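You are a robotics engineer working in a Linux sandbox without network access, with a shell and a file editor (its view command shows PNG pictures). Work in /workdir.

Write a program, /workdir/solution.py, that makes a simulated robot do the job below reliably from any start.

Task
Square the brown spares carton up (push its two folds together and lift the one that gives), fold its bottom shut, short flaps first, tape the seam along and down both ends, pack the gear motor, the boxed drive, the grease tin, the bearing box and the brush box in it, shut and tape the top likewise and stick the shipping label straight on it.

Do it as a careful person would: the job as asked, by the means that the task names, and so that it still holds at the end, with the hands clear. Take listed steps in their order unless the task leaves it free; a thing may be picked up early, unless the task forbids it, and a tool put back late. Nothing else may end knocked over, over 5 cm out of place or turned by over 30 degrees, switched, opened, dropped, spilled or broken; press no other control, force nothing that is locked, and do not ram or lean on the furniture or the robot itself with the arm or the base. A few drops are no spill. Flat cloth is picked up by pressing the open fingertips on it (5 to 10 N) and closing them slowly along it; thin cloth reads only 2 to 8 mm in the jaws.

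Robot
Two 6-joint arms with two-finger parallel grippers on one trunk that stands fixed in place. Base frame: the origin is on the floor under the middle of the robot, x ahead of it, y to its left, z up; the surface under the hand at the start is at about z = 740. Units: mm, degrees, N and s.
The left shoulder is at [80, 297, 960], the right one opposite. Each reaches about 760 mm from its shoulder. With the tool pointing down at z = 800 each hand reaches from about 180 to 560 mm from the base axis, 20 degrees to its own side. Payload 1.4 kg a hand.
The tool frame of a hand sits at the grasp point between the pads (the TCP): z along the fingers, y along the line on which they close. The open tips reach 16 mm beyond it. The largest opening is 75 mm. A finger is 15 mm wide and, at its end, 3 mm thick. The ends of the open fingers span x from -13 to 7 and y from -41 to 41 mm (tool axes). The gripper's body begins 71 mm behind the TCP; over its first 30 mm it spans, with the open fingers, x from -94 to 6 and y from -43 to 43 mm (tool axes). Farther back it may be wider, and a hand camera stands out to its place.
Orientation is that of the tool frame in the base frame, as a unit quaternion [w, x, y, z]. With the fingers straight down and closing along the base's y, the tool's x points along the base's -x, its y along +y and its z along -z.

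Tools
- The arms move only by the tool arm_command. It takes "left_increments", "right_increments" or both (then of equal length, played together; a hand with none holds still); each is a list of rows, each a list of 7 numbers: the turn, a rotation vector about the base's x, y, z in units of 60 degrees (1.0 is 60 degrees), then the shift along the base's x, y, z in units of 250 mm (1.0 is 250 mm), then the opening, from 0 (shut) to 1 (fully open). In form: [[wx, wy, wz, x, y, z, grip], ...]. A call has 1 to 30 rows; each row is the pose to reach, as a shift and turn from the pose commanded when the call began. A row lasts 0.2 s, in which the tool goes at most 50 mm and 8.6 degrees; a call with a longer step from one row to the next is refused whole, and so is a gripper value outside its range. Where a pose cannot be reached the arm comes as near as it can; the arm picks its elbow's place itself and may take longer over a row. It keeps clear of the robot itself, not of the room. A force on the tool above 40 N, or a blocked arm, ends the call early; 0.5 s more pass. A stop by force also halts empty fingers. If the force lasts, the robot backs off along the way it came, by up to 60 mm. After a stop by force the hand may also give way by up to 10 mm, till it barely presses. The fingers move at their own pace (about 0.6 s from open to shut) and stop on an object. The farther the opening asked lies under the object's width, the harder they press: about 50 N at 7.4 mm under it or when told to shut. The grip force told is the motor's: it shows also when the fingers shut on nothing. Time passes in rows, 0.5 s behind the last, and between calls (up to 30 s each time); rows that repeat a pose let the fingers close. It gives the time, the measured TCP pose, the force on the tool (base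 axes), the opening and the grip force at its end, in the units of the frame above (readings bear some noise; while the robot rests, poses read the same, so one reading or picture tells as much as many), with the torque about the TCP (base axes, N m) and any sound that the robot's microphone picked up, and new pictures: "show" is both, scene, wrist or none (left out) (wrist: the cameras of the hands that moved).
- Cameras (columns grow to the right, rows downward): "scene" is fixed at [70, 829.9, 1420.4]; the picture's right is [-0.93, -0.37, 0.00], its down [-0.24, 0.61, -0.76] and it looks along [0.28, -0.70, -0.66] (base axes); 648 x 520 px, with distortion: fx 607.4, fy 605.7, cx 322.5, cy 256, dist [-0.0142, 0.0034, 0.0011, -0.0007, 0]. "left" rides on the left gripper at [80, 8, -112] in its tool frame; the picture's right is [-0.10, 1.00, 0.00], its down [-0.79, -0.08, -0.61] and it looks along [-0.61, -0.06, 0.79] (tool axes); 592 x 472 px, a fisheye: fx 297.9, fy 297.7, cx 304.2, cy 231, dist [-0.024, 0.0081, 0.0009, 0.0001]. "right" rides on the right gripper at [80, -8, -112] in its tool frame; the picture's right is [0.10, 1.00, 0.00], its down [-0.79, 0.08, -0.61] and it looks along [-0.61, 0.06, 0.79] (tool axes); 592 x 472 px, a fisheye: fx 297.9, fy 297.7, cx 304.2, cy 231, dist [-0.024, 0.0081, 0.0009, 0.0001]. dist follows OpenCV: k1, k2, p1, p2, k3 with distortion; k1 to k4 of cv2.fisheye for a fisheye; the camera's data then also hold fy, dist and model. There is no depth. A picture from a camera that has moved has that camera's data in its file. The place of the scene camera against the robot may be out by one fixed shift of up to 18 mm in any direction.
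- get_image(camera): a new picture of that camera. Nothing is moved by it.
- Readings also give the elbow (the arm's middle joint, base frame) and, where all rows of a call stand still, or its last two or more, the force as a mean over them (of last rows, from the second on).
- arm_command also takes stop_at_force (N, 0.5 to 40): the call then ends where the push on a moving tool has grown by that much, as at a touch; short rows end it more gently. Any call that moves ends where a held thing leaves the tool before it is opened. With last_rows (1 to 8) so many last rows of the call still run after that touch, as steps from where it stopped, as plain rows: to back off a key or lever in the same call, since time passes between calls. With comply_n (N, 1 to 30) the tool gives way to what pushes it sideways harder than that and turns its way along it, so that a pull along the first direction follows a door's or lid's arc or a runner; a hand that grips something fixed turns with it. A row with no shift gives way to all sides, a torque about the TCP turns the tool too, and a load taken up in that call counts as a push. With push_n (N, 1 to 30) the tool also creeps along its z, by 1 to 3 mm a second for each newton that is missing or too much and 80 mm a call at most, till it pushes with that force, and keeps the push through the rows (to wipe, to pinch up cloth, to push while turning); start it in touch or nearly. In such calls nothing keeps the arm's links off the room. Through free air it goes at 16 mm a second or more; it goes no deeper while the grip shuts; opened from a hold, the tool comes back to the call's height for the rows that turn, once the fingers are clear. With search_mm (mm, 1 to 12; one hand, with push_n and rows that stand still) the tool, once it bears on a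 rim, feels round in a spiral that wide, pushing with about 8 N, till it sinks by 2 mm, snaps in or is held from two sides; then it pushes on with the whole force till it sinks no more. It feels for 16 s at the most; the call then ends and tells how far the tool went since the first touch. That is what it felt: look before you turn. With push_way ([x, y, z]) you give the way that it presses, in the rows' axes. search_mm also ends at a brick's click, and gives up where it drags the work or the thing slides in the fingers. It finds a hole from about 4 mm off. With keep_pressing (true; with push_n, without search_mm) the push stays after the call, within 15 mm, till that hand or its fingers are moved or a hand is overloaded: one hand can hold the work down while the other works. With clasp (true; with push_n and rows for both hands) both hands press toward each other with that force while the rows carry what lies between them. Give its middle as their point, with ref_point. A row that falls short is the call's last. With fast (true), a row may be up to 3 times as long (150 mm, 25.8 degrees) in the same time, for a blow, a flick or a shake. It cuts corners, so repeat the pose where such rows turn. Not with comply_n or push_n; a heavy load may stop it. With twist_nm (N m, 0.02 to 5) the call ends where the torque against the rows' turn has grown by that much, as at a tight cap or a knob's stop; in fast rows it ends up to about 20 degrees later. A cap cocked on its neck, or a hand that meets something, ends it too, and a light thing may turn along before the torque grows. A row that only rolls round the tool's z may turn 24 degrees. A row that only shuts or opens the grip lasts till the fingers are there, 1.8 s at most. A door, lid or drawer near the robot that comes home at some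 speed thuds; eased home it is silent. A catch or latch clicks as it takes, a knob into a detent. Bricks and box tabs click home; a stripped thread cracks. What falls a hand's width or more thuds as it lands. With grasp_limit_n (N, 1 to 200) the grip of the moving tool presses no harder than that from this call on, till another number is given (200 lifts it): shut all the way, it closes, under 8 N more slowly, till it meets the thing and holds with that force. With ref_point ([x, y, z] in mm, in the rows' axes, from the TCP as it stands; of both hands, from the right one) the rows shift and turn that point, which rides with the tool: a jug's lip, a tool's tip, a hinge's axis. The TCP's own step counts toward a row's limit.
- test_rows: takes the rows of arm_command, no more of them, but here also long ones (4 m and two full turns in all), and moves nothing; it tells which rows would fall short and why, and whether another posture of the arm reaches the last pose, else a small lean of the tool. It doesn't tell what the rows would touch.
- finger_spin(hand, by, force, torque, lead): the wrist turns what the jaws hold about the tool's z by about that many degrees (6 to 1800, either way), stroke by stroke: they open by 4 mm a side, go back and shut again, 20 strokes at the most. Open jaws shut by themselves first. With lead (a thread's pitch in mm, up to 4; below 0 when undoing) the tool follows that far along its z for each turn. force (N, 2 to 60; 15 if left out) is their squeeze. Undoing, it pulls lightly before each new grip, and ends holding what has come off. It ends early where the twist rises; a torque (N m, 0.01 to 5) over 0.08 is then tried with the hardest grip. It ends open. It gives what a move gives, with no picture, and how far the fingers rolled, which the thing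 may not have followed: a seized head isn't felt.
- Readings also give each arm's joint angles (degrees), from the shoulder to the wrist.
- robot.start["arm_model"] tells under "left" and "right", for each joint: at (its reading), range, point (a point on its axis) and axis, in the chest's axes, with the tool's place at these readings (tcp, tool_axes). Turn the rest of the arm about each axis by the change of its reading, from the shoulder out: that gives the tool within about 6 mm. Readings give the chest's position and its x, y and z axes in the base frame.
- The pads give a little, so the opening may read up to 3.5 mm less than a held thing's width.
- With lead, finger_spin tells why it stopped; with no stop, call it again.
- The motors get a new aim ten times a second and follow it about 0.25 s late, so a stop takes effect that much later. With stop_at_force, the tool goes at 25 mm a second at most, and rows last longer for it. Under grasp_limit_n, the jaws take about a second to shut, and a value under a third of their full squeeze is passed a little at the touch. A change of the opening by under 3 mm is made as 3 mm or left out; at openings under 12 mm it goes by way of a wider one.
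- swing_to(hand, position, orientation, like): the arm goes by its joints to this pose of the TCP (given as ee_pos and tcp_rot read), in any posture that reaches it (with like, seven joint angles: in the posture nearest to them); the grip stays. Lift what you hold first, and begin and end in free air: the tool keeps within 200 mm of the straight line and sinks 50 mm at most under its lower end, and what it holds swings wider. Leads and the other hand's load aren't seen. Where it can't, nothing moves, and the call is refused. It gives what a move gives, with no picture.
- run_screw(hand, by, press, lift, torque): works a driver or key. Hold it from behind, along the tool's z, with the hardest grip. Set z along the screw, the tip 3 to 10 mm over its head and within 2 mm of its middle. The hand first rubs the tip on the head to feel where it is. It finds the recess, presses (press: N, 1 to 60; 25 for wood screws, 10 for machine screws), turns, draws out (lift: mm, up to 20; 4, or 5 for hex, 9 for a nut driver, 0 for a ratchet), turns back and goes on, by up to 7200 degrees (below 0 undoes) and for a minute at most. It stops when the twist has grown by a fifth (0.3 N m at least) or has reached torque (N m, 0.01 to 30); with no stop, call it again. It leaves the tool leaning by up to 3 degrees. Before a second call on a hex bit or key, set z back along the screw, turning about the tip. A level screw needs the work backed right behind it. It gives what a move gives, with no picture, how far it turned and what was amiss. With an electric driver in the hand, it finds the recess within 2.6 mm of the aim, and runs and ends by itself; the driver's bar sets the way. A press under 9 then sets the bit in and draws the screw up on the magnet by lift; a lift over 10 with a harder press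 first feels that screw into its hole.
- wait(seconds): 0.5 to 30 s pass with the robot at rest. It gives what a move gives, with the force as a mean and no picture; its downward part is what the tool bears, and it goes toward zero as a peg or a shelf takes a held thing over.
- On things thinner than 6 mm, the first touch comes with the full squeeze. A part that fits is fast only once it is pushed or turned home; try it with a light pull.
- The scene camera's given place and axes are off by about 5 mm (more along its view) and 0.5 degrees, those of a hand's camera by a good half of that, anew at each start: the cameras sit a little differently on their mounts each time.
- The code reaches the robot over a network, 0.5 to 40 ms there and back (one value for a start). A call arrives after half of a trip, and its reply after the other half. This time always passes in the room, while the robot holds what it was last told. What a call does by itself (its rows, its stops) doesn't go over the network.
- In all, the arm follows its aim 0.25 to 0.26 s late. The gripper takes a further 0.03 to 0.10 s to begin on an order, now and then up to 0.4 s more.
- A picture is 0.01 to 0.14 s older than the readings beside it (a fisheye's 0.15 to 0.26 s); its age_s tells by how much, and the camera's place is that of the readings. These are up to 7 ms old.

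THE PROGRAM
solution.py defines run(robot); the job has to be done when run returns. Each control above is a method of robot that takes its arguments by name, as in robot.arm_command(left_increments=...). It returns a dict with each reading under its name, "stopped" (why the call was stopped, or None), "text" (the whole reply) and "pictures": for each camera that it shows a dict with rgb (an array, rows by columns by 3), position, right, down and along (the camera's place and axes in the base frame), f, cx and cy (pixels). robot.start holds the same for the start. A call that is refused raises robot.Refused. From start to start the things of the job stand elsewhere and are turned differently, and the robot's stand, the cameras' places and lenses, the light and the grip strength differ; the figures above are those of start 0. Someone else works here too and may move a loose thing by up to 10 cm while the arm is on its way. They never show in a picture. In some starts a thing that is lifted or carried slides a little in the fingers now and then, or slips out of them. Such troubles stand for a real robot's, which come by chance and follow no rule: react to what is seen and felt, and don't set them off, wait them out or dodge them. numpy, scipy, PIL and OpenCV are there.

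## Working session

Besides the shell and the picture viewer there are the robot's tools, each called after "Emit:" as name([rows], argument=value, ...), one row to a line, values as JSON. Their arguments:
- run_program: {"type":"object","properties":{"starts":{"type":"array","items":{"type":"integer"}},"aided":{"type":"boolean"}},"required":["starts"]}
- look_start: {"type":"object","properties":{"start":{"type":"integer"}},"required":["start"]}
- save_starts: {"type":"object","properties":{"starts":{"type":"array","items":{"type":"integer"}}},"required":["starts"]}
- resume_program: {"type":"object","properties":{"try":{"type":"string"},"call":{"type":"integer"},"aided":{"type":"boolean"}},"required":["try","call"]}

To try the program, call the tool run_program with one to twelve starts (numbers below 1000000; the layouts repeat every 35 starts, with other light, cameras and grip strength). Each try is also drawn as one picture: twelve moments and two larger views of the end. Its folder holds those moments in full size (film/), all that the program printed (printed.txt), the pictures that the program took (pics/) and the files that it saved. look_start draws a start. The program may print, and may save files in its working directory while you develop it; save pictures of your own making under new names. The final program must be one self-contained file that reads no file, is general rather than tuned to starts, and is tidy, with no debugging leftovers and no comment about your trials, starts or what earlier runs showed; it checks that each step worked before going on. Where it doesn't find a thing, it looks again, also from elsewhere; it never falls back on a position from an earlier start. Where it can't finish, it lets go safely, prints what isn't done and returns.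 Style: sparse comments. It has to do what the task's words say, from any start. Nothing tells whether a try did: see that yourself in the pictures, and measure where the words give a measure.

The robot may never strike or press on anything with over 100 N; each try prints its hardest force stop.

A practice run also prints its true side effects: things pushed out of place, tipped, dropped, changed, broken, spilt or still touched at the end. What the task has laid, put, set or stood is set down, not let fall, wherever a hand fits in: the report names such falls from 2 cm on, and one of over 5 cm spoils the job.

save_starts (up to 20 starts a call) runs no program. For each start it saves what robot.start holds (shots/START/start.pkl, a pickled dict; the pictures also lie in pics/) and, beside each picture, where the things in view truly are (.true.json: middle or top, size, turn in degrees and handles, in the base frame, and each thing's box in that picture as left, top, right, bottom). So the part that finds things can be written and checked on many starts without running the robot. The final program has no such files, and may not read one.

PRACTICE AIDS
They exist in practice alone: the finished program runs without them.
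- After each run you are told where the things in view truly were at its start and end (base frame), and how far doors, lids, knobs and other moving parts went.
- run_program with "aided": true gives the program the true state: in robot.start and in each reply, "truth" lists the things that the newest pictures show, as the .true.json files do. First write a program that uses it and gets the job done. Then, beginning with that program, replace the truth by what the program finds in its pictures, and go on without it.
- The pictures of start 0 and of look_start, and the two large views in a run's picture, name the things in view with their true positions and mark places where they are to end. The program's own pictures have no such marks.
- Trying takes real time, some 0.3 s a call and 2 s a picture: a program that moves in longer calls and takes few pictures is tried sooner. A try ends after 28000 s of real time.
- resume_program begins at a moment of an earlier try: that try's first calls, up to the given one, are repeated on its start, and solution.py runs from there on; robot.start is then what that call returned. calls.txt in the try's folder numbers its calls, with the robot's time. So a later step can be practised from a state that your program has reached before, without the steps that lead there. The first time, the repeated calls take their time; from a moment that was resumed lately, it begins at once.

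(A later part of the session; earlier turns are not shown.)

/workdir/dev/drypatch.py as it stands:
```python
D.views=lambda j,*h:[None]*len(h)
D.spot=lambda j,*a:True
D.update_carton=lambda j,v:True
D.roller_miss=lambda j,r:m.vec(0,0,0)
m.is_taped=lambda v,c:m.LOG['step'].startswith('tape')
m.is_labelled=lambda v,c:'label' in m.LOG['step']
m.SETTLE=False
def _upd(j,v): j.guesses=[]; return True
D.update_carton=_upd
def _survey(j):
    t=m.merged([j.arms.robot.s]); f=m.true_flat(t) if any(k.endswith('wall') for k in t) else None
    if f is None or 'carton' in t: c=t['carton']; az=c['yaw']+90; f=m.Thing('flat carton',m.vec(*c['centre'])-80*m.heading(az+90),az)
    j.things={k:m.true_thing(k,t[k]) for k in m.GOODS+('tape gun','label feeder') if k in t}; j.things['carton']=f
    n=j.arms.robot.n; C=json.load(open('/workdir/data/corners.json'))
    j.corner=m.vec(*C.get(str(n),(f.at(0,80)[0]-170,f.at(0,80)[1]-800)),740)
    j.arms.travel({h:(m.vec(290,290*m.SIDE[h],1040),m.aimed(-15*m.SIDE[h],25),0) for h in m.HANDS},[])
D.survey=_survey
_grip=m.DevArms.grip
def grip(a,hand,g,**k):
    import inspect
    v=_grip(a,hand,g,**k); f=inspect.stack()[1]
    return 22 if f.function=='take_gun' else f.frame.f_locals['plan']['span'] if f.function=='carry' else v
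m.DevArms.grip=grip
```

```bash
cd /workdir; cat dev/dry.py; ls runs/108_start18 runs/108_start18/film; head -c 1500 runs/108_start18/printed.txt; head -5 runs/108_start18/calls.txt
```

```text
# dry run with an ideal robot; the carton is where the program believes it. dry.py START...
import os; os.environ['OMP_NUM_THREADS']=os.environ['OPENBLAS_NUM_THREADS']='1'
import sys,pickle,json,glob,time,numpy as np,importlib.util
from scipy.spatial.transform import Rotation as Rot
import types; m=types.ModuleType('sol'); sys.modules['sol']=m; exec(compile(open('/workdir/solution.py').read().replace('*tips())) > 14','*tips())) > -999').replace('*tips())) < 335','*tips())) < 0'),'/workdir/solution.py','exec'),m.__dict__)
def truth(n):
    o={}
    for f in glob.glob('/workdir/shots/%d/pics/*.true.json'%n):
        for t in json.load(open(f))['things']: o[t['name']]=t
    f='/workdir/data/survey%d.pkl'%n
    if os.path.exists(f):
        for s in pickle.load(open(f,'rb')):
            for t in s['truth']: o[t['name']]=t
    if 'label feeder' not in o:
        l=o['shipping label']; o['label feeder']=dict(l,name='label feeder',centre=list(np.array(l['centre'])+26*m.heading(l['yaw']+90)))
    if 'brown spares carton' not in o and 'brown spares carton inside top' in o:
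        l=o['brown spares carton inside top']; o['brown spares carton']=dict(l,name='brown spares carton',centre=list(np.array(l['centre'])+45*m.heading(l['yaw']+90)))
    if 'red tape gun' not in o:
        c=o['brown spares carton']; print('gun guessed'); o['red tape gun']=dict(name='red tape gun',centre=[c['centre'][0]+60,c['centre'][1]-390,0],yaw=10)
    return list(o.values())
class R:
    Refused=RuntimeError
    def __init__(s,n):
        s.start=pickle.load(open('/workdir/shots/%d/start.pkl'%n,'rb')); s.s=dict(s.start); s.s.update(text='',stopped=None,truth=truth(n)); s.low={}; s.n=n
        s.s['pictures']={k:dict(rgb=np.zeros((4,4,3),'u1')) for k in ('scene','left','right')}
    def arm_command(s,**k):
        for h in('left','right'):
            r=k.get(h+'_increments')
            if r:
                A=np.vstack([np.zeros(7),r]); assert len(r)<=30
                assert np.linalg.norm(np.diff(A[:,3:6],axis=0),axis=1).max()*250<=50
                q=s.s[h+'_tcp_rot']; Q=Rot.from_rotvec(np.radians(60)*A[:,:3])*Rot.from_quat([*q[1:],q[0]]); P=np.array(s.s[h+'_ee_pos'])+250*A[:,3:6]
                assert np.degrees((Q[1:]*Q[:-1].inv()).magnitude()).max()<=8.6
                J,room=m.joints_for(h,P,Q.as_matrix()); i=room.argmin(); key=(m.LOG['step'],h)
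                if room[i]<2 and room[i]<s.low.get(key,(99,))[0]: s.low[key]=(round(room[i]),P[i].round(),J[i].round())
                Q=Q[-1].as_quat(); s.s[h+'_tcp_rot']=[Q[3],*Q[:3]]; s.s[h+'_ee_pos']=list(P[-1]); s.s[h+'_opening']=max(75*r[-1][6],getattr(s,'held',2.7)); n=len(A)
        s.s['time_s']+=n*.2+.3
        return dict(s.s)
    def get_image(s,camera): return dict(s.s)
    def wait(s,seconds): s.s['time_s']+=seconds; return dict(s.s)
D=m.Dev; m.print=lambda *a,loud=False,**k: print(*a,**k)
m.WATCH=False; m.RESUME=''
if os.path.exists('/workdir/dev/drypatch.py'): exec(open('/workdir/dev/drypatch.py').read())
os.chdir('/tmp')
for n in map(int,sys.argv[1:]):
    print('== start',n); t=time.time(); r=R(n); m.LOG.update(shots=[],marks=[]); m.run(r)
    for k,v in r.low.items(): print('  !! REACH',k,*v)
    print('  sim %.0f s, cpu %.0f s'%(r.s['time_s'],time.time()-t))
runs/108_start18:
calls.txt
film
film.png
log.pkl
log.txt
pics
printed.txt
solution.py

runs/108_start18/film:
00_0s.png
01_51s.png
02_112s.png
03_171s.png
04_233s.png
05_332s.png
06_469s.png
07_585s.png
08_715s.png
09_772s.png
10_869s.png
11_1010s.png
AGAIN t=511 pack the grease tin stopped in row 8 (right hand): the arm was blocked; the commanded pose is now the measured one ['placed:1866', 'pack:1805', 'carry:1799']
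AGAIN t=534 pack the bearing box the fingers have met something ['placed:1866', 'pack:1808', 'carry:1790']
AGAIN t=570 pack the bearing box the fingers have met something ['placed:1866', 'pack:1808', 'carry:1790']
AGAIN t=917 stick the label on the label feeder has moved ['stick_label:1550', 'take_label:1542', 'confirm:1045']
1 2.2 s arm_command
2 2.2 s get_image
3 2.2 s get_image
4 3.4 s arm_command
5 3.4 s get_image
```

```bash
cd /workdir/src; cat eyes.py
```

```text
# Seeing. A thing is found by its colours, and then its outline is fitted to the edges in the pictures.

def ramp(x, zero, one):
    return np.clip((x - zero) / (one - zero), 0, 1)


def look_up(image, pixels):
    if not pixels.size:
        return np.zeros(pixels.shape[:2] + image.shape[2:])
    return cv2.remap(np.float32(image), np.float32(pixels), None, cv2.INTER_LINEAR)


def stacked(boxes):
    return [np.array(part) for part in zip(*boxes)]


def edge_marks(boxes, step):
    """Points along the boxes' edges, as their box, the axis along the edge, and their place in half sizes."""
    marks = [(i, axis, *np.roll((t, a, b), axis)) for i, (_, _, half) in enumerate(boxes) for axis in range(3)
             for n in [int(2 * half[axis] / step + .5)] for t in (2 * np.arange(n) + 1) / max(n, 1) - 1 for a in (-1, 1) for b in (-1, 1)]
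    marks = np.array(marks)
    return marks[:, 0].astype(int), marks[:, 1].astype(int), marks[:, 2:]


def marked(boxes, marks):
    middle, axes, half = (part[marks[0]] for part in stacked(boxes))
    return middle + apply(axes, half * marks[2])


def cast(origin, rays, boxes):
    """How far each ray goes to the first box, and the normal of the face that it meets."""
    middle, axes, half = stacked(boxes)
    start = np.einsum('bi,bij->jb', origin - middle, axes)[:, None]
    slope = 1 / (rays @ axes.transpose(2, 1, 0) + 1e-12)
    centre, reach = -start * slope, half.T[:, None] * np.abs(slope)
    enter = (centre - reach).max(0)
    enter[(enter < 0) | (enter > (centre + reach).min(0))] = 1e6
    ray, box = np.arange(len(rays)), enter.argmin(1)
    return enter[ray, box], axes[box, :, (centre - reach)[:, ray, box].argmax(0)]


class View:
    """A hand camera's picture. `error` is the turn about the TCP and the shift by which the hand is off its readings."""

    def __init__(self, shot):
        self.shot, self.error = shot, np.zeros(6)
        logs = np.log(cv2.GaussianBlur(np.float32(shot['rgb']), (0, 0), .7) + 6)
        rows, columns = logs.shape[:2]
        grey = np.median(logs[-50:-7, columns // 2 - 40:columns // 2 + 50], (0, 1))  # the gripper's body
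        r, g, b = np.moveaxis(logs - grey + grey.mean(), -1, 0)
        light, warm, green = (r + g + b) / 3, r - b, g - (r + b) / 2
        self.tones = np.dstack([light, .7 * warm, green])
        self.free = self.uncovered([box for hand, pose in shot['poses'].items() for box in arm_boxes(hand, *pose)]) * (light > 2.4)
        plain = ramp(np.hypot(warm, 2 * green), .45, .25)
        table = vec(*np.meshgrid(np.arange(340, 620, 8), np.arange(-400, 500, 8)), TABLE)
        lights, usable = self.sample(light, table), self.sample(plain * self.free, table) > .9
        mat = np.median(lights[usable]) if usable.sum() > 30 else np.median(light[plain * self.free > .9])
        even = np.float32((np.abs(light - mat) < .3) * plain * self.free)
        mat = mat + cv2.blur(even * (light - mat), (90, 90)) / (cv2.blur(even, (90, 90)) + .02)
        bright = (light - mat) / np.clip(5.56 - mat, .3, .8)
        yellow, red = ramp(green - .2 * warm, .1, .2) * ramp(warm, .8, 1.1), ramp(-green, .1, .3) * ramp(warm, .3, .7)
        tin, blue = ramp(green + .5 * warm, .5, .7) * ramp(warm, .2, 0), ramp(-warm, .4, .8) * ramp(green + .3 * warm, .15, 0)
        cloth = ramp(green - .3 * warm, .08, .2) * ramp(warm, .15, 0) * (1 - blue)
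        card = ramp(warm - 1.2 * np.abs(green - .13 * warm), .15, .5) * (1 - yellow) * (1 - red)
        ground = np.maximum(ramp(np.hypot(warm, 2 * green), .7, .3) * ramp(light - mat, -.6, -.3) * ramp(bright, .45, .15),
                            cloth * (1 - tin) * ramp(bright, .45, .15))
        self.colours = dict(card=card, yellow=yellow, red=red, tin=tin, blue=blue,
                            white=plain * ramp(bright, .35, .7), dark=ramp(np.abs(warm) + np.abs(green), .5, .3) * ramp(mat - light, .35, .7),
                            gun=np.maximum(red, card * ramp(warm, .5, 1.1)), tape=card * ramp(warm, 1.15, 1.45), cloth=cloth, any=1 - ground)

    def uncovered(self, boxes):
        """The part of the picture that none of the boxes covers."""
        free, (eye, axes) = np.ones(self.tones.shape[:2], np.uint8), self.camera()
        for box in boxes:
            points = marked([box], edge_marks([box], max(box[2]) / 2.5))
            ahead = points[unit(points - eye) @ axes[:, 2] > .15]
            if len(ahead) > 2 and gaps(eye, 0, [box]) > 5:
                cv2.fillConvexPoly(free, cv2.convexHull(np.int32(self.project(ahead))), 0)
        return np.float32(cv2.erode(free, np.ones((5, 5), np.uint8)))

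    def camera(self, error=None):
        error = self.error if error is None else error
        R = rot(error[:3], norm(error[:3]))
        return self.shot['pivot'] + R @ (self.shot['position'] - self.shot['pivot']) + error[3:], R @ self.shot['axes']

    def project(self, points, error=None):
        (place, axes), shot = self.camera(error), self.shot
        x, y, z = np.moveaxis((points - place) @ axes, -1, 0)
        r = np.hypot(x, y) + 1e-9
        angle = np.minimum(np.arctan2(r, z), 1.7)
        scale = angle * np.polyval([*shot['dist'][3::-1], 1], angle ** 2) / r
        return vec(shot['cx'] + shot['f'] * scale * x, shot['cy'] + shot['fy'] * scale * y)

    def sample(self, image, points):
        """The picture at a grid of points."""
        return look_up(image, self.project(points))


class Fit:
    """Fits a thing's outline, and if `loose` the hands' errors too, to the edges in some views."""

    def __init__(self, views, thing, spread, loose=True, others=()):
        self.views, self.guess, self.others = views, thing, list(others)
        self.trust = np.linalg.inv(block_diag(np.diag(np.square(spread)), views[0].shot['calibration'].expected(views) * (1 if loose else 1e-8)))
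        self.prior = np.concatenate([np.zeros(len(spread))] + [view.error for view in views])
        self.x, self.count = self.prior.copy(), len(spread)
        self.marks = edge_marks(thing.outline(), 9 if thing.name in SPREADS else 4)
        colour = 'card' if thing.name in SPREADS else {'tape gun': 'gun', 'label feeder': 'white'}.get(thing.name, 'any')
        self.images = [np.float32(np.dstack([view.colours[colour], view.tones])) for view in views]

    @property
    def thing(self):
        return self.guess.varied(self.x[:self.count])

    @property
    def errors(self):
        return self.x[self.count:].reshape(-1, 6)

    def settled(self):
        """The views, with the errors that this fit has found in them."""
        for view, error in zip(self.views, self.errors):
            view.error = error
        return self.views

    def edges(self, reach):
        """For each view: the marks in sight, their normals in the picture, their weights, and how like an edge it looks along the normals."""
        boxes = self.thing.outline()
        points, along = marked(boxes, self.marks), stacked(boxes)[1][self.marks[0], :, self.marks[1]]
        for view, error, image in zip(self.views, self.errors, self.images):
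            eye = view.camera(error)[0]
            rays, far = unit(points - eye), norm(points - eye)
            seen = np.flatnonzero(cast(eye, rays, boxes + self.others)[0] > far - 1)
            across = unit(np.cross(rays[seen], along[seen]))
            (a, faces_a), (b, faces_b) = (cast(eye, unit(rays[seen] + s * .004 * across), boxes) for s in (1, -1))
            side = 1.0 * (a < 1e6) - (b < 1e6)
            pixels = view.project(points[seen], error)
            tangent = unit(view.project(points[seen] + along[seen], error) - pixels)
            normal = tangent[:, ::-1] * (1, -1)
            normal *= np.sign(dot(normal, view.project(points[seen] + across, error) - pixels))[:, None]
            keep = (side != 0) | (a < 1e6) & ((np.abs(dot(faces_a, faces_b)) < .8) | (np.abs(a - b) > .04 * far[seen]) | (self.guess.name == 'gear motor'))
            lines = pixels[:, None] + np.arange(-reach - 2, reach + 3)[:, None] * normal[:, None]
            free = look_up(view.free, lines)
            keep &= free[:, reach:reach + 5].all(1)
            line = look_up(image, lines)
            step = (.4 * (line[:, 4:] - line[:, :-4]) + .6 * (line[:, 3:-1] - line[:, 1:-3])) * (free[:, 4:] * free[:, :-4])[..., None]
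            contrast = norm(step[..., 1:])
            contrast = contrast / (contrast + .1)
            like = np.where(side[:, None] == 0, contrast, .7 * np.maximum(side[:, None] * step[..., 0], 0) + .3 * contrast)
            like = np.maximum(like, .8 * contrast * (self.guess.name in GREYISH))
            weight = np.where(side == 0, .4, 1) * norm(np.cross(rays[seen], along[seen]))
            yield seen[keep], normal[keep], weight[keep], like[keep]

    def support(self):
        """How much of the outline the pictures bear out: as a sum in which the rest counts against it, and as a share."""
        weight, like = (np.concatenate(part) for part in zip(*((w, like.max(1)) for _, _, w, like in self.edges(1))))
        return weight @ (like - .4), weight @ (like > .45) / (weight.sum() + 2)

    def refine(self, widths=(22, 15, 10, 7, 5, 3.5, 2.5, 2, 1.5)):
        for width in widths:
            reach, steps = int(2 * width + 1), .2 * np.eye(len(self.x))
            moved = [marked(self.guess.varied((self.x + step)[:self.count]).outline(), self.marks) for step in (0 * self.x, *steps[:self.count])]
            slopes, offsets, weights = [], [], []
            for k, (seen, normal, weight, like) in enumerate(self.edges(reach)):
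                view, error, rows = self.views[k], self.errors[k], np.arange(len(seen))
                peak = (like[:, 1:-1] >= like[:, :-2]) & (like[:, 1:-1] > like[:, 2:])
                vote = peak * like[:, 1:-1] ** 2 * np.exp(-.5 * (np.arange(1 - reach, reach) / width) ** 2)
                best = vote.argmax(1)
                before, at, after = (like[rows, best + i] for i in range(3))
                offsets.append(best + 1 - reach + np.clip((after - before) / (4 * at - 2 * before - 2 * after + 1e-6), -.5, .5))
                weights.append(weight * vote[rows, best])
                pixels, slope = view.project(moved[0][seen], error), np.zeros((len(seen), len(self.x)))
                for i in range(self.count):
                    slope[:, i] = dot(view.project(moved[i + 1][seen], error) - pixels, normal) / .2
                for i in range(6):
                    slope[:, self.count + 6 * k + i] = dot(view.project(moved[0][seen], error + .2 * np.eye(6)[i]) - pixels, normal) / .2
                slopes.append(slope)
            J, r, w = (np.concatenate(part) for part in (slopes, offsets, weights))
            scale, change = max(1, width / 3), 0 * self.x
            for _ in range(5):
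                Jw = J.T * w / (1 + ((r - J @ change) / scale / 1.5) ** 2) / scale ** 2 / 4
                self.certainty = Jw @ J + self.trust
                change = np.linalg.solve(self.certainty, Jw @ r - self.trust @ (self.x - self.prior))
            self.x = self.x + change
        return self

    def scan(self, i, values):
        """Tries values for one of the thing's numbers and keeps the best."""
        def support(value):
            self.x[i] = value
            return self.support()[0] - .12 * min(abs(value), 30)

        self.x[i] = self.prior[i] = max(values, key=support)


# How far a guess of the carton may be out: in x, y and turn, then in shear and in its flaps.
SPREADS = {'flat carton': (25, 25, 10), 'tube': (25, 25, 10, 8), 'lying carton': (25, 25, 10, 1), 'carton': (25, 25, 10, 3, 12, 12, 12, 12)}
FINE = (5, 3.5, 2.5, 2, 1.5)
GREYISH = {'gear motor': 'white', 'grease tin': 'any'}  # things that are much like the mat, and what shows their place
GRID = vec(*np.meshgrid(np.arange(100, 840, 4.0), np.arange(-760, 720, 4.0), indexing='ij'), TABLE)
# For each thing: its colour, the height at which that shows best, and the turn after which it looks the same.
LOOKS = {'flat carton': ('card', 10, 180), 'tape gun': ('red', 45, 360), 'label feeder': ('white', 75, 180), 'boxed drive': ('white', 30, 180),
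         'bearing box': ('blue', 20, 90), 'brush box': ('yellow', 18, 180), 'grease tin': ('tin', 26, 1), 'gear motor': ('dark', 39, 360)}


def from_above(views, colour, height=0, others=()):
    """How much of a colour the views show on a level plane over the GRID, leaving out what other things account for."""
    points, masks = GRID + height * Z, [view.free * view.uncovered(others) for view in views]
    steep = [unit(view.camera()[0] - points)[..., 2] ** 3 for view in views]
    shown = sum(w * view.sample(view.colours[colour] * mask, points) for view, mask, w in zip(views, masks, steep))
    return shown / (sum(w * view.sample(mask, points) for view, mask, w in zip(views, masks, steep)) + .05)


def footprint_fills(views, name, others, turns):
    """For each turn of a thing and each place on the GRID: how well its colour fills its footprint and no more."""
    colour, height, _ = LOOKS[name]
    own, shape = (np.float32(from_above(views, c, height, others)) for c in (colour, GREYISH.get(name, colour)))
    offsets = np.arange(-70, 71) * 4.0
    points = vec(*np.meshgrid(offsets, offsets, indexing='ij'), TABLE + height)
    for az in turns:
        parts = [(c, R, half + 50 * Z) for c, R, half in Thing(name, (0, 0), az).outline()]
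        gap, whole = gaps(points, 0, parts[-1:] if name == 'gear motor' else parts), gaps(points, 0, parts) < 0
        inside, ring, whole = (np.float32(part / part.sum()) for part in (gap < 0, (gap > 6) & (gap < 30), whole))
        fits, painted = cv2.filter2D(shape, -1, inside - ring), 4 * cv2.filter2D(own, -1, whole)
        yield np.minimum(fits, np.maximum(painted, .19 * fits * (name == 'grease tin')))  # from above the tin shows no paint


def find(views, name, others, allowed, guess=None, loose=True):
    """The best fit of a thing among others, or None if nothing looks like it."""
    period = LOOKS[name][2]
    turns = np.arange(0, period, 12) - 90.0
    fills = np.array(list(footprint_fills(views, name, others, turns))) * allowed
    starts, left = [guess] if guess else [], fills.copy()
    for _ in range(12 if name == 'gear motor' else 5):
        k, i, j = np.unravel_index(left.argmax(), left.shape)
        starts.append(Thing(name, GRID[i, j], turns[k]))
        left[np.abs(wrap(turns - turns[k], period)) < 30, max(i - 3, 0):i + 4, max(j - 3, 0):j + 4] = 0

    def fill(thing):
        return fills[np.abs(wrap(turns - thing.az, period)) < 15][:, norm(GRID - thing.centre) < 18].max(initial=0)

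    widths = (30, 22, 15, 10, 7) if name in SPREADS else (15, 10, 7) if loose else (7,)
    fits = [Fit(views, thing, (30, 30, 15), loose, others).refine(widths + FINE) for thing in starts]
    share, filled, fit = max(((fit.support()[1], fill(fit.thing), fit) for fit in fits), key=lambda found: found[0] + found[1])
    boxes = fit.thing.outline()
    inner = marked([(c, R, .6 * half) for c, R, half in boxes], edge_marks(boxes, 10))
    painted = max(view.sample(view.colours[LOOKS[name][0]], inner[None]).mean() for view in views)
    NOTE('find', name, share, filled, painted)
    return fit if share > .35 and (filled > .2 or guess and (painted > .3 or share > .75 and filled > .1)) else None


def table_corner(views):
    """The table's near right corner, from where its green cloth begins."""
    cloth = cv2.blur(from_above(views, 'cloth'), (3, 3))
    front, right = (np.argmax(line[4:] - line[:-4] - .002 * np.arange(len(line) - 4)) + 2 for line in (
        cloth[:80].mean(1) / cloth[:80].mean(1).max(), cloth[60:130, :90].mean(0)))
    return GRID[front, right]


def on_table(points, corner):
    """How far points lie inside the working part of the table."""
    x, y, _ = np.moveaxis(points - corner, -1, 0)
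    return np.minimum(np.minimum(x, 500 - x), y)


def find_all(flat):
    """The table's corner, and whichever things can be found in the views to which the flat carton was fitted."""
    views = flat.settled()
    corner, things = table_corner(views), {'carton': flat.thing}
    for name in list(LOOKS)[1:]:
        fit = find(views, name, [box for thing in things.values() for box in thing.boxes()], on_table(GRID, corner) > -20, loose=False)
        if fit:
            things[name] = fit.thing
    return corner, things


def displaced(views, guess):
    """The guess, shifted and turned to where it covers the most card."""
    boxes = guess.outline()
    points = marked(boxes, edge_marks(boxes, 60)) - guess.centre
    tries = vec(*np.meshgrid(*[np.arange(-130, 131, 13)] * 2, np.arange(-32, 33, 8))).reshape(-1, 3)
    points = guess.centre + (tries * (1, 1, 0))[:, None] + points @ np.swapaxes(rot(Z, tries[:, 2]), 1, 2)
    cover = sum(view.sample(cv2.blur(view.colours['card'] * view.free + .5 * (1 - view.free), (15, 15)), points).mean(1) for view in views)
    return guess.varied(np.concatenate([tries[cover.argmax()], 0 * np.array(SPREADS[guess.name][3:])]))


def fit_carton(views, guess, others):
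    """The best of several fits of the carton, begun round the guess or, failing that, farther off. None if none holds."""
    def fitted(start, first):
        fit = Fit(views, start, SPREADS[guess.name], others=others).refine(first + (7, 5))
        for i in range(4, fit.count):
            fit.scan(i, np.arange(-70, 106, 5) - guess.flaps[i - 4])
        return fit.refine((7,) + FINE)

    fits = [fitted(guess, first) for first in ((15, 10), (36, 28, 22, 15, 10))]
    if max(fit.support()[1] for fit in fits) < .8:
        fits += [fitted(displaced(views, guess), first) for first in ((15, 10), (36, 28, 22, 15, 10))]
    fit = max(fits, key=lambda fit: fit.support()[0])
    NOTE('fit', guess.name, fit.support()[1])
    return fit if fit.support()[1] > .6 else None


def tape_end(view, guess, A):
    """How far to the side of and above a guessed place the gun's roller is seen, by the tape that runs round it."""
    aside, up = np.meshgrid(np.arange(-64, 65.0), np.arange(-50, 51.0))
    image = view.sample(view.colours['tape'] * view.free, guess + vec(0, aside, up) @ A.T)
    inside = (np.abs(aside) < 24) & (np.abs(up + 2) < 11)
    ring = (np.abs(aside) < 34) & (np.abs(up + 7) < 16) & ~inside
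    fill = cv2.filter2D(image, -1, np.float32(inside / inside.sum() - ring / ring.sum())) * (np.abs(aside) < 32) * (np.abs(up) < 26)
    NOTE('roller', fill.max())
    return vec(0, aside.flat[fill.argmax()], up.flat[fill.argmax()]) if fill.max() > .4 else None


def is_taped(views, carton):
    """Whether the seam is of a warmer colour than the flaps beside it, over all its length."""
    points = carton.lid(np.linspace(-100, 100, 9)[:, None], vec(-8, 0, 8, -60, -45, 45, 60))
    tones = [view.sample(view.tones[..., 1], points) for view in views]
    warmer = np.max([np.median(tone[:, :3], 1) - np.median(tone[:, 3:], 1) for tone in tones], 0)
    return carton.flaps[1::2].mean() > 68 and warmer.min() > .15


def is_labelled(views, carton):
    points = carton.lid(*np.meshgrid(np.arange(-116, 117, 4), np.arange(-82, 83, 4)))
    return max(view.sample(view.colours['white'], points).sum() for view in views) * 16 > .35 * LABEL[0] * LABEL[1]
```

```bash
cd /workdir/runs; for s in 15 19 22 16 17 27 29 18; do echo "=== $s"; sed -n '/^\[16\]/,/^\[19\]/p' 108_start$s/log.txt | cut -c1-230 | grep -v "^  bend\|^  turn"; done | head -170
```

```text
=== 15
[16] fold the short top flaps t=615
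  fork [29.7  0.3  0. ] 12.8
  ~ over c[394.   6. 792.] az90 tip180 lean0 w[88.3] bb=90 lb=89 lt=132 rb=89 rt=126 l[  1. -14.   3.] r[ 5. 16.  6.]
    fit carton 0.94;  seen moved [-1.  0.] 0 cart(-6,-4,-1) sh2 [81.  0. 77. -1.] | c[394.   6. 792.] az90 tip180 lean0 w[88.3] lb=89 lt=80 rb=89 rt=76
[17] start a long top flap t=670
    fit carton 0.97;  seen moved [-1. -9.] -2 cart(-6,0,-1) sh1 [77. -2. 81. -1.] | c[410.  -9. 792.] az-25 tip180 lean-0 w[88.3] bb=90 lb=89 lt=80 rt=76
  start [30.8 13.3] 9.5
  ~ wedged c[410.  -9. 792.] az-25 tip180 lean-0 w[88.3] bb=90 fb=90 lb=89 lt=101 rb=89 rt=96 l[-1.  0.  2.] r[-3.  1.  7.]
  ~ started c[409.  -9. 792.] az-25 tip180 lean-0 w[88.3] bb=90 fb=90 ft=27 lb=89 lt=101 rb=89 rt=96 l[-1.  2.  4.] r[-2.  1.  7.]
  ~ bent c[410. -11. 792.] az-25 tip180 lean-0 w[88.3] bb=90 bt=-6 fb=90 ft=56 lb=89 lt=88 rb=89 rt=86 l[-0.  0.  7.] r[ 0.  1. -1.]
    fit carton 0.97;  seen moved [ 4. -7.] 0 cart(-2,-4,-1) sh2 [83. 29. 87. -3.] | c[410. -13. 792.] az-25 tip180 lean0 w[88.3] bb=90 fb=90 ft=28 lt=87 rb=89 rt=81
[18] fold the long top flaps t=733
  fork [14.4 11.7 -0. ] 13.0
   >> 749 stopped in row 3 (right hand): the force on the tool passed its limit at 44 N (the readings are from after the stop); the commanded pose is now the measured one
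AGAIN t=749 fold the long top flaps stopped in row 3 (right hand): the force on the tool passed its limit at 44 N (the readings are from after the ['placed:1866', 'fold_long:1329', 'fold_pair:1270']
    fit carton 0.98;  seen moved [19. 26.] -12 cart(-3,-4,-1) sh2 [84. 30. 87.  0.] | c[430.  13. 792.] az-38 tip180 lean0 w[88.7] bb=90 fb=90 ft=31 lt=87 rb=89 rt=83
    fit carton 0.98;  seen moved [11.  7.] -1 cart(-4,-7,-1) sh1 [85. 31. 87. -1.] | c[420.  13. 792.] az-24 tip180 lean0 w[88.7] bb=90 fb=90 ft=31 lt=87 rb=89 rt=82
  fork [14.1 12.3 -0. ] 12.9
  ~ over c[420.  13. 792.] az-29 tip180 lean0 w[88.7] bb=90 bt=90 fb=90 ft=90 lt=90 rb=89 rt=90 l[59. -4. 39.] r[24. 18. 23.]
    fit carton 0.97;  seen moved [-0.  2.] -5 cart(-4,-4,-1) sh2 [89. 51. 89. 49.] | c[420.  12. 792.] az-28 tip180 lean0 w[88.7] bb=90 bt=49 fb=90 ft=51 lt=88 rb=89 rt=88
[19] tape the top t=794
=== 19
[16] fold the short top flaps t=592
  fork [28.6  0.5  0.4] 12.8
  ~ over c[379.  16. 792.] az92 tip180 lean0 w[88.2] bb=90 lb=89 lt=131 rb=89 rt=127 l[  1. -13.   4.] r[ 8. 17.  9.]
    fit carton 0.97;  seen moved [ 0. -2.] 0 cart(5,-10,-2) sh2 [79. -0. 88. -1.] | c[378.  17. 792.] az92 tip180 lean-0 w[88.2] lb=89 lt=79 rb=89 rt=77
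[17] start a long top flap t=643
    fit carton 0.96;  seen moved [-3. -8.] -2 cart(6,-8,-2) sh2 [78. -1. 79. -1.] | c[394.  12. 792.] az-22 tip180 lean-0 w[88.2] bb=90 lb=89 lt=79 rt=76
  start [30.8 13.3] 9.5
  ~ wedged c[394.  11. 792.] az-22 tip180 lean0 w[88.3] bb=90 fb=90 lb=89 lt=98 rb=89 rt=98 l[ 0.  1. -1.] r[2. 2. 9.]
  ~ started c[393.  11. 792.] az-22 tip180 lean0 w[88.3] bb=90 fb=90 ft=26 lt=98 rb=89 rt=98 l[1. 2. 1.] r[2. 2. 9.]
  ~ bent c[394.  10. 792.] az-22 tip180 lean-0 w[88.1] bb=90 bt=-2 fb=90 ft=55 lb=89 lt=88 rb=89 rt=86 l[1. 1. 4.] r[1. 1. 2.]
    fit carton 0.95;  seen moved [ 1. -6.] 1 cart(8,-11,-2) sh2 [82. 28. 86. -3.] | c[393.   8. 792.] az-22 tip180 lean0 w[88.1] bb=90 fb=90 ft=27 lt=87 rb=89 rt=81
[18] fold the long top flaps t=705
  fork [14.9  8.7  0.2] 13.3
   >> 720 stopped in row 4 (right hand): the force on the tool passed its limit at 42 N (the readings are from after the stop); the commanded pose is now the measured one
AGAIN t=720 fold the long top flaps stopped in row 4 (right hand): the force on the tool passed its limit at 42 N (the readings are from after the ['placed:1866', 'fold_long:1329', 'fold_pair:1270']
    fit carton 0.97;  seen moved [ 6. 13.] -6 cart(6,-10,-2) sh2 [83. 28. 87.  0.] | c[400.  21. 792.] az-27 tip180 lean0 w[88.4] bb=90 fb=90 ft=28 lt=87 rb=89 rt=81
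  fork [14.7 15.4  0. ] 12.7
   >> 739 stopped in row 3 (right hand): the force on the tool passed its limit at 45 N (the readings are from after the stop); the commanded pose is now the measured one
AGAIN t=739 fold the long top flaps stopped in row 3 (right hand): the force on the tool passed its limit at 45 N (the readings are from after the ['placed:1866', 'fold_long:1329', 'fold_pair:1270']
    fit carton 0.97;  seen moved [15. 18.] -11 cart(6,-11,-3) sh2 [84. 30. 87.  1.] | c[416.  40. 792.] az-38 tip180 lean0 w[88.5] bb=90 fb=90 ft=30 lt=87 rb=89 rt=82
    fit carton 0.99;  seen moved [9. 2.] -2 cart(7,-11,-3) sh1 [84. 31. 86. -3.] | c[404.  24. 792.] az-22 tip180 lean0 w[88.5] bb=90 fb=90 ft=30 lt=87 rb=89 rt=82
  fork [15.1 11.9 -0.5] 13.0
  ~ over c[402.  21. 792.] az-27 tip180 lean0 w[88.5] bb=90 bt=90 fb=90 ft=90 lt=90 rb=89 rt=90 l[58. -5. 35.] r[15. 14. 20.]
    fit carton 0.96;  seen moved [-3. -1.] -4 cart(7,-9,-2) sh2 [90. 52. 88. 51.] | c[402.  21. 792.] az-27 tip180 lean0 w[88.5] bb=90 bt=49 fb=90 ft=51 lt=88 rb=89 rt=88
[19] tape the top t=786
=== 22
[16] fold the short top flaps t=637
  fork [28.2  1.   1. ] 12.8
  ~ over c[448.  76. 792.] az91 tip180 lean0 w[88.7] bb=90 lb=89 lt=130 rb=89 rt=128 l[  3. -15.   4.] r[ 6. 18.  6.]
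    fit carton 0.94;  seen moved [-1. -0.] 0 cart(4,-9,-2) sh1 [80. -1. 79. -0.] | c[448.  76. 792.] az91 tip180 lean0 w[88.7] lb=89 lt=78 rb=89 rt=77
[17] start a long top flap t=689
    fit carton 0.99;  seen moved [-0. -4.] -2 cart(4,-3,-2) sh1 [79. -0. 78. -2.] | c[449.  66. 792.] az-17 tip180 lean-0 w[88.7] bb=90 fb=90 lb=89 lt=78 rt=77
  start [30.8 13.3] 9.5
  ~ wedged c[448.  66. 792.] az-17 tip180 lean0 w[88.7] bb=90 fb=90 lb=89 lt=99 rb=89 rt=98 l[-0. -1.  1.] r[ 3.  2. 10.]
  ~ started c[449.  66. 792.] az-17 tip180 lean-0 w[88.7] bb=90 fb=90 ft=26 lb=89 lt=99 rb=89 rt=98 l[-0. -1.  2.] r[ 3.  2. 11.]
  ~ bent c[449.  63. 792.] az-18 tip180 lean-0 w[88.6] bb=90 bt=-7 fb=90 ft=54 lb=89 lt=88 rb=89 rt=86 l[ 0. -3.  4.] r[ 2.  1. -2.]
    fit carton 0.98;  seen moved [ 4. -5.] -1 cart(7,-5,-3) sh2 [84. 29. 86. -4.] | c[450.  62. 792.] az-17 tip180 lean0 w[88.6] bb=90 fb=90 ft=27 lt=86 rb=89 rt=81
[18] fold the long top flaps t=754
  fork [14.9 14.8 -0.2] 12.8
   >> 767 stopped in row 4 (right hand): the force on the tool passed its limit at 42 N (the readings are from after the stop); the commanded pose is now the measured one
AGAIN t=767 fold the long top flaps stopped in row 4 (right hand): the force on the tool passed its limit at 42 N (the readings are from after the ['placed:1866', 'fold_long:1329', 'fold_pair:1270']
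    fit carton 0.97;  seen moved [18. 25.] -7 cart(6,-8,-3) sh2 [84. 30. 86.  1.] | c[468.  91. 792.] az-24 tip180 lean0 w[88.7] bb=90 fb=90 ft=30 lt=86 rb=89 rt=82
  fork [13.1 26.5 -0.3] 11.7
  ~ over c[470.  87. 792.] az-33 tip180 lean0 w[88.7] bb=90 bt=90 fb=90 ft=90 lt=90 rb=89 rt=90 l[88.  4. 39.] r[27. 24. 33.]
    fit carton 0.97;  seen moved [ 3. -5.] -9 cart(7,-9,-3) sh2 [90. 50. 90. 51.] | c[470.  87. 792.] az-33 tip180 lean0 w[88.7] bt=50 fb=90 ft=49 lt=88 rb=89 rt=88
[19] tape the top t=797
=== 16
[16] fold the short top flaps t=634
  fork [29.3  0.5  0.4] 12.8
  ~ over c[384.  -2. 792.] az91 tip180 lean0 w[89.8] bb=90 lb=89 lt=128 rb=89 rt=128 l[  4. -15.   5.] r[10. 16.  7.]
    fit carton 0.99;  seen moved [-3.  0.] 0 cart(3,0,0) sh0 [77. -0. 78. -1.] | c[384.  -2. 792.] az91 tip180 lean0 w[89.8] lb=89 lt=77 rb=89 rt=77
[17] start a long top flap t=686
    fit carton 0.96;  seen moved [-0. -9.] -1 cart(5,2,0) sh-0 [79. -1. 79. -1.] | c[400. -12. 792.] az-26 tip180 lean-0 w[89.8] bb=90 fb=90 lb=89 lt=77 rt=77
  start [30.8 13.3] 9.5
  ~ wedged c[400. -12. 792.] az-26 tip180 lean0 w[89.8] bb=90 fb=90 lb=89 lt=92 rb=89 rt=99 l[-1.  0.  0.] r[ 6. -1.  8.]
  ~ started c[400. -12. 792.] az-26 tip180 lean0 w[89.8] bb=90 fb=90 ft=26 lt=92 rb=89 rt=99 l[-1.  2.  1.] r[ 6. -1.  8.]
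  ~ bent c[401. -14. 792.] az-26 tip180 lean0 w[89.8] bb=90 bt=-6 fb=90 ft=55 lb=89 lt=87 rb=89 rt=87 l[0. 0. 4.] r[ 4. -0.  0.]
    fit carton 0.96;  seen moved [ 4. -6.] 0 cart(7,-1,0) sh0 [85. 29. 85. -3.] | c[402. -15. 792.] az-26 tip180 lean0 w[89.8] bb=90 fb=90 ft=28 lt=84 rb=89 rt=84
[18] fold the long top flaps t=749
  fork [14.8 12.7 -0. ] 13.0
  ~ over c[411.  -4. 792.] az-30 tip180 lean-0 w[89.9] bb=90 bt=89 fb=90 ft=88 lt=89 rb=89 rt=89 l[50. 25. 26.] r[ 8. 14. 22.]
    fit carton 0.95;  seen moved [10. 15.] -5 cart(7,2,0) sh0 [89. 49. 87. 47.] | c[411.  -4. 792.] az-30 tip180 lean-0 w[89.9] bb=90 bt=46 fb=90 ft=48 lt=87 rb=89 rt=87
[19] tape the top t=774
=== 17
[16] fold the short top flaps t=588
  fork [29.5  0.1  0.3] 12.8
  ~ over c[385. -16. 792.] az89 tip180 lean0 w[90.3] bb=90 lb=89 lt=124 rb=89 rt=125 l[  4. -16.   6.] r[ 5. 20.  8.]
    fit carton 0.99;  seen moved [-0.  0.] 0 cart(1,12,2) sh-0 [75. -0. 78. -2.] | c[385. -16. 792.] az89 tip180 lean0 w[90.3] lb=89 lt=74 rb=89 rt=76
[17] start a long top flap t=639
    fit carton 0.96;  seen moved [ -1. -10.] -2 cart(2,14,2) sh-0 [77. -1. 76.  0.] | c[401. -24. 792.] az-28 tip180 lean0 w[90.3] bb=90 fb=90 lb=89 lt=74 rt=76
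  start [30.8 13.3] 9.5
  ~ wedged c[402. -24. 792.] az-28 tip180 lean-0 w[90.3] bb=90 fb=90 lb=89 lt=99 rb=89 rt=99 l[-1.  1.  1.] r[3. 2. 8.]
  ~ started c[401. -25. 792.] az-27 tip180 lean0 w[90.3] bb=90 fb=90 ft=27 lb=89 lt=99 rb=89 rt=99 l[-1.  2.  2.] r[3. 2. 8.]
  ~ bent c[402. -28. 792.] az-27 tip180 lean-0 w[90.4] bb=90 bt=-8 fb=90 ft=55 lb=89 lt=87 rb=89 rt=87 l[-1. -0.  4.] r[ 1. -0. -0.]
    fit carton 0.96;  seen moved [ 2. -5.] 0 cart(5,12,2) sh-0 [86. 29. 83. -3.] | c[401. -28. 792.] az-28 tip180 lean-0 w[90.4] bb=90 fb=90 ft=28 lt=83 rb=89 rt=85
[18] fold the long top flaps t=702
  fork [13.5 13.  -0.2] 12.8
  ~ over c[403. -31. 792.] az-37 tip180 lean-0 w[90.4] bb=90 bt=90 fb=90 ft=90 lt=90 rb=89 rt=90 l[61. -3. 32.] r[18. 13. 21.]
    fit carton 0.97;  seen moved [ 3. -1.] -9 cart(6,14,2) sh-0 [88. 49. 87. 50.] | c[403. -31. 792.] az-37 tip180 lean-0 w[90.4] bb=90 bt=48 fb=90 ft=48 lt=87 rb=89 rt=87
[19] tape the top t=726
=== 27
[16] fold the short top flaps t=613
  fork [27.4  0.2  0.4] 13.0
  ~ over c[369.  10. 792.] az88 tip180 lean0 w[90.0] bb=90 lb=89 lt=128 rb=89 rt=126 l[  5. -15.   5.] r[ 4. 15.  7.]
    fit carton 0.99;  seen moved [-1. -1.] 0 cart(1,14,2) sh-0 [78.  0. 78. -2.] | c[369.  10. 792.] az88 tip180 lean0 w[90.0] lb=89 lt=77 rb=89 rt=76
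[17] start a long top flap t=662
    fit carton 0.95;  seen moved [ 0. -6.] -2 cart(2,15,2) sh0 [78. -2. 78. -1.] | c[384.  16. 792.] az-24 tip180 lean0 w[90.0] bb=90 fb=90 lb=89 lt=77 rt=76
  start [30.8 13.3] 9.5
  ~ wedged c[384.  16. 792.] az-24 tip180 lean-0 w[90.0] bb=90 fb=90 lb=89 lt=100 rb=89 rt=99 l[1. 2. 2.] r[1. 3. 9.]
  ~ started c[384.  16. 792.] az-24 tip180 lean0 w[90.0] bb=90 fb=90 ft=27 lb=89 lt=100 rb=89 rt=99 l[0. 2. 3.] r[2. 2. 9.]
  ~ bent c[386.  13. 792.] az-25 tip180 lean-0 w[90.0] bb=90 bt=-7 fb=90 ft=56 lb=89 lt=87 rb=89 rt=87 l[ 0. -0.  4.] r[ 2.  0. -1.]
    fit carton 0.96;  seen moved [ 1. -4.] 0 cart(2,15,2) sh-0 [85. 29. 83. -3.] | c[384.  11. 792.] az-25 tip180 lean0 w[90.0] bb=90 fb=90 ft=28 lt=84 rb=89 rt=84
[18] fold the long top flaps t=725
  fork [15.2  8.2 -0. ] 13.3
  ~ over c[384.  12. 792.] az-31 tip180 lean0 w[90.0] bb=90 bt=90 fb=90 ft=90 lt=90 rb=89 rt=90 l[45.  3. 21.] r[18. 18. 26.]
    fit carton 0.97;  seen moved [2. 3.] -5 cart(5,16,2) sh0 [88. 50. 87. 49.] | c[384.  12. 792.] az-31 tip180 lean0 w[90.0] bb=90 bt=48 fb=90 ft=49 lt=87 rb=89 rt=87
[19] tape the top t=752
=== 29
[16] fold the short top flaps t=606
  fork [28.6  0.3  0.1] 12.9
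  ~ over c[391.   3. 792.] az88 tip180 lean0 w[90.4] bb=90 lb=89 lt=127 rb=89 rt=124 l[  2. -15.   6.] r[ 4. 15.  6.]
    fit carton 0.96;  seen moved [-1. -1.] 0 cart(-2,9,2) sh-0 [78. -1. 77. -2.] | c[391.   3. 792.] az88 tip180 lean-0 w[90.4] lb=89 lt=77 rb=89 rt=75
[17] start a long top flap t=660
    fit carton 0.95;  seen moved [ 2. -6.] -2 cart(1,12,2) sh-0 [76. -2. 77. -1.] | c[399.   5. 792.] az-26 tip180 lean0 w[90.4] lb=89 lt=76 rt=75
  start [30.8 13.3] 9.5
  ~ wedged c[399.   5. 792.] az-26 tip180 lean0 w[90.4] bb=90 fb=90 lb=89 lt=100 rb=89 rt=94 l[-0.  0.  3.] r[-2.  1.  7.]
  ~ started c[402.   5. 792.] az-25 tip180 lean0 w[90.4] bb=90 fb=90 ft=24 lb=89 lt=104 rb=89 rt=94 l[1. 3. 5.] r[-6. -7.  2.]
  ~ bent c[402.  -1. 792.] az-25 tip180 lean0 w[90.4] bb=90 bt=-7 fb=90 ft=54 lb=89 lt=87 rb=89 rt=87 l[ 0. -4.  6.] r[ 1.  1. -1.]
    fit carton 0.95;  seen moved [ 3. -8.] 0 cart(0,10,2) sh-1 [86. 28. 83. -3.] | c[403.  -1. 792.] az-26 tip180 lean0 w[90.4] bb=90 fb=90 ft=28 lt=83 rb=89 rt=85
[18] fold the long top flaps t=722
  fork [14.8  9.4  1.2] 13.1
  ~ over c[404.   1. 792.] az-31 tip180 lean-0 w[90.4] bb=90 bt=90 fb=90 ft=90 lt=90 rb=89 rt=90 l[43.  8. 26.] r[19. 17. 24.]
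    fit carton 0.97;  seen moved [2. 3.] -6 cart(0,10,2) sh0 [89. 48. 87. 48.] | c[404.   1. 792.] az-31 tip180 lean-0 w[90.4] bb=90 bt=47 fb=90 ft=48 lt=87 rb=89 rt=87
[19] tape the top t=748
=== 18
[16] fold the short top flaps t=671
  fork [28.9  0.   0.1] 12.9
  ~ over c[409.   7. 792.] az88 tip180 lean0 w[89.2] bb=90 lb=89 lt=131 rb=89 rt=127 l[  4. -14.   2.] r[ 2. 15.  5.]
    fit carton 0.97;  seen moved [-1.  0.] 0 cart(5,6,1) sh1 [ 80.   0. 102.  -0.] | c[409.   8. 792.] az88 tip180 lean0 w[89.2] lb=89 lt=79 rb=89 rt=76
[17] start a long top flap t=720
    fit carton 0.95;  seen moved [ 1. -8.] -2 cart(8,8,1) sh1 [78. -1. 80. -1.] | c[406.  -4. 792.] az-26 tip180 lean-0 w[89.2] bb=90 fb=90 lb=89 lt=79 rt=76
  start [30.8 13.3] 9.5
  ~ wedged c[406.  -4. 792.] az-26 tip180 lean-0 w[89.2] bb=90 fb=90 lb=89 lt=100 rb=89 rt=96 l[1. 0. 1.] r[-2.  1.  7.]
  ~ started c[406.  -4. 792.] az-25 tip180 lean-0 w[89.2] bb=90 fb=90 ft=28 lb=89 lt=100 rb=89 rt=95 l[1. 2. 2.] r[-2.  2.  7.]
  ~ bent c[406.  -6. 792.] az-25 tip180 lean-0 w[89.3] bb=90 bt=-8 fb=90 ft=56 lb=89 lt=88 rb=89 rt=87 l[1. 2. 5.] r[ 2. -0.  0.]
    fit carton 0.96;  seen moved [-0. -4.] -1 cart(8,7,0) sh1 [84. 30. 85. -3.] | c[405.  -8. 792.] az-26 tip180 lean0 w[89.3] bb=90 fb=90 ft=29 lt=86 rb=89 rt=83
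[18] fold the long top flaps t=781
  fork [14.4 12.7 -0.2] 12.9
  ~ over c[411.  -4. 792.] az-31 tip180 lean0 w[89.3] bb=90 bt=86 fb=90 ft=90 lt=90 rb=89 rt=90 l[50. -0. 43.] r[25. 25. 29.]
    fit carton 0.94;  seen moved [6. 5.] -4 cart(10,9,1) sh1 [88. 52. 88. 46.] | c[410.  -5. 792.] az-31 tip180 lean0 w[89.3] bb=90 bt=46 fb=90 ft=50 lt=87 rb=89 rt=87
[19] tape the top t=806
```

```bash
cd /workdir/runs; sed -n '/^\[19\]/,$p' 108_start22/log.txt | cut -c1-250 | head -48; for s in 15 16 19; do sed -n '/^\[6\]/,/^\[7\]/p' 108_start$s/log.txt | cut -c1-230; done
```

```text
[19] tape the top t=797
  spot moved [-2. -4.] 0 tape(-23,-15,-2)
  ~ gripped gun in hand: centre [27.9 -4.2 -0.5] handle [27.6 -6.8 -0.6] 21.9 54.8
  ~ held c[470.  87. 792.] az-33 tip180 lean0 w[88.7] bt=90 ft=90 lt=90 rb=89 rt=90 l[ 78. -43.  61.] r[ -4.   8. -18.]
    roller 0.68;  aim [  0.  -3. -14.] true [ -4.1   7.3 -11. ]
  [160 -40   0] [161.   12.3 -44.3] [14.  -0.1  3.1]
  [131.5 -40.    0.   -6. ] [125.3   8.1 -53. ] [14.  -0.1  3.1]
  [131.5 -40.    0.   -8. ] [126.5  11.1 -52.5] [13.8  6.1  3.3]
  ~ wall c[470.  87. 792.] az-33 tip180 lean0 w[88.7] bt=90 ft=90 lt=90 rt=90 l[ 77. -42.  60.] r[ 50. -33. -20.]
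  [102  13   8   0   7] [102.6  13.7   7. ] [13.8  6.1  3.3]
  ~ top c[470.  87. 792.] az-33 tip180 lean0 w[88.7] bt=90 ft=90 lt=90 rt=90 l[ 78. -42.  60.] r[11. 11. 29.]
    roller 0.75;  aim [ 0.  1. -4.] true [ 0.5  7.1 -1.1]
  [32 13 12  0  7] [48.  16.4 14.4] [7.9 6.9 2.3]
  [-85  13  48   0   7] [-59.8   8.   18.9] [7.9 6.9 2.3]
   >> 861 left hand out of reach, approached as far as the arm can: row 19 (row 19: the arm would meet the other arm; short by 3.0 mm and 1.0 degrees)
AGAIN t=861 tape the top left hand out of reach, approached as far as the arm can ['tape:1491', 'move:356']
  spot moved [18. 15.] -2 tape(-22,-14,-1)
    fit carton 0.95;  seen moved [-31. -17.] -14 cart(6,-6,-2) sh2 [90. 90. 89. 92.] | c[440.  68. 792.] az133 tip180 lean0 w[88.7] bt=90 ft=90 lt=90 rt=90
  spot moved [ 1. -2.] 1 tape(-21,-16,-1)
  spot moved [-1.  2.] -1 tape(-22,-14,-2)
  ~ gripped gun in hand: centre [24.4 -3.1  0.7] handle [24.1 -5.3  0.2] 21.9 55.2
  ~ held c[440.  68. 792.] az133 tip180 lean-0 w[88.7] bt=90 ft=90 lt=90 rt=90 l[ 64. -37.  55.] r[ -4.   9. -18.]
    roller 0.66;  aim [  0.  -3. -11.] true [-7.2  6.  -6.1]
  [160 -40   0] [158.   12.1 -44.7] [11.  -0.1  3.1]
  [131.5 -40.    0.   -6. ] [127.4  11.  -50.4] [11.  -0.1  3.1]
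  [131.5 -40.    0.   -8. ] [126.6  12.3 -49.9] [10.9  4.   3.2]
  ~ wall c[441.  68. 792.] az133 tip180 lean-0 w[88.7] bt=90 ft=90 lt=90 l[ 65. -37.  56.] r[ 41. -36. -29.]
  [102  13   8   0   7] [99.8  8.   5.7] [10.9  4.   3.2]
  ~ top c[441.  68. 792.] az133 tip180 lean-0 w[88.7] bt=90 ft=90 lt=90 l[ 65. -37.  55.] r[ 9. 11. 29.]
    roller 0.73;  aim [ 0.  4. -4.] true [-2.9  8.9 -0.9]
  [32 13 12  0  7] [42.7 17.1 14.2] [ 3.8  5.  -0.8]
   >> 945 right hand out of reach, approached as far as the arm can: row 24 (row 24: the arm would meet the other arm; short by 5.0 mm and 1.0 degrees)
AGAIN t=946 tape the top right hand out of reach, approached as far as the arm can ['tape:1489', 'go:1464', 'move:356']
  spot moved [-3. -3.] 0 tape(-21,-15,-1)
    fit carton 0.91;  seen moved [ 1. -1.] 0 cart(7,-8,-3) sh2 [89. 90. 89. 85.] | c[440.  68. 792.] az133 tip180 lean0 w[88.7] bt=90 ft=90 lt=90 rt=90
  spot moved [0. 1.] 1 tape(-21,-15,-1)
  spot moved [1. 0.] -1 tape(-20,-14,-2)
  ~ gripped gun in hand: centre [23.6 -3.5  0.4] handle [23.9 -5.9  0.3] 21.9 55.0
  ~ held c[440.  69. 792.] az133 tip180 lean-0 w[88.7] bt=90 ft=90 lt=90 l[ 65. -37.  55.] r[ -9.  -1. -16.]
    roller 0.69;  aim [  0.  -3. -12.] true [-3.7  5.8 -7.8]
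  [160 -40   0] [157.7  -1.9 -39.7] [12.   0.1  2.9]
  [131.5 -40.    0.   -6. ] [126.3  -4.7 -45.5] [12.   0.1  2.9]
  [131.5 -40.    0.   -8. ] [126.   -2.3 -44.7] [11.9  5.3  2.9]
  ~ wall c[440.  69. 792.] az133 tip180 lean-0 w[88.7] bt=90 ft=90 lt=90 l[ 64. -37.  55.] r[ 34. -44. -24.]
  [102  13   8   0   7] [97.8 -6.7  6.1] [11.9  5.3  2.9]
  ~ top c[440.  69. 792.] az133 tip180 lean-0 w[88.7] bt=90 ft=90 lt=90 l[ 65. -37.  55.] r[ 3.  2. 29.]
    roller 0.74;  aim [ 0.  2. -4.] true [-2.6  8.5 -1. ]
  [32 13 12  0  7] [40.   1.1 14.5] [5.  6.1 1.1]
[6] fold the long bottom flaps t=214
  fork [14.2 17.2 -0.1] 12.6
  ~ over c[415.  -9. 871.] az-29 tip0 lean-0 w[87.6] bb=90 bt=-6 fb=90 ft=5 lb=90 rb=90 l[ 57. -10.  48.] r[ 7.  6. 21.]
    fit carton 0.95;  seen moved [2. 5.] -3 cart(-4,-2,0) sh-1 [100.  52.  85.  49.] | c[413.  -7. 871.] az-28 tip0 lean-0 w[88.3] bb=51 fb=49 lb=89 rb=88
[7] tape the bottom t=242
[6] fold the long bottom flaps t=203
  fork [14.1 16.5 -0.2] 12.6
  ~ over c[406. -14. 871.] az-29 tip0 lean0 w[88.5] bb=90 bt=-4 fb=90 ft=9 lb=90 rb=90 l[ 55. -17.  43.] r[10. 13. 24.]
    fit carton 0.92;  seen moved [1. 1.] -4 cart(2,0,0) sh0 [98. 51. 88. 49.] | c[403. -11. 871.] az-28 tip0 lean-0 w[89.8] bb=50 fb=48 lb=88 rb=87
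[7] tape the bottom t=226
[6] fold the long bottom flaps t=214
  fork [14.7 16.5  0.4] 12.6
  ~ over c[398.   4. 871.] az-25 tip0 lean-0 w[87.7] bb=90 bt=-9 fb=90 ft=7 lb=90 rb=90 l[ 53. -16.  46.] r[ 8. 11. 22.]
    fit carton 0.91;  seen moved [-1.  1.] -2 cart(2,-9,-1) sh-1 [98. 52. 90. 49.] | c[398.   9. 871.] az-24 tip0 lean0 w[88.3] bb=51 fb=49 lb=89 rb=88
[7] tape the bottom t=238
```

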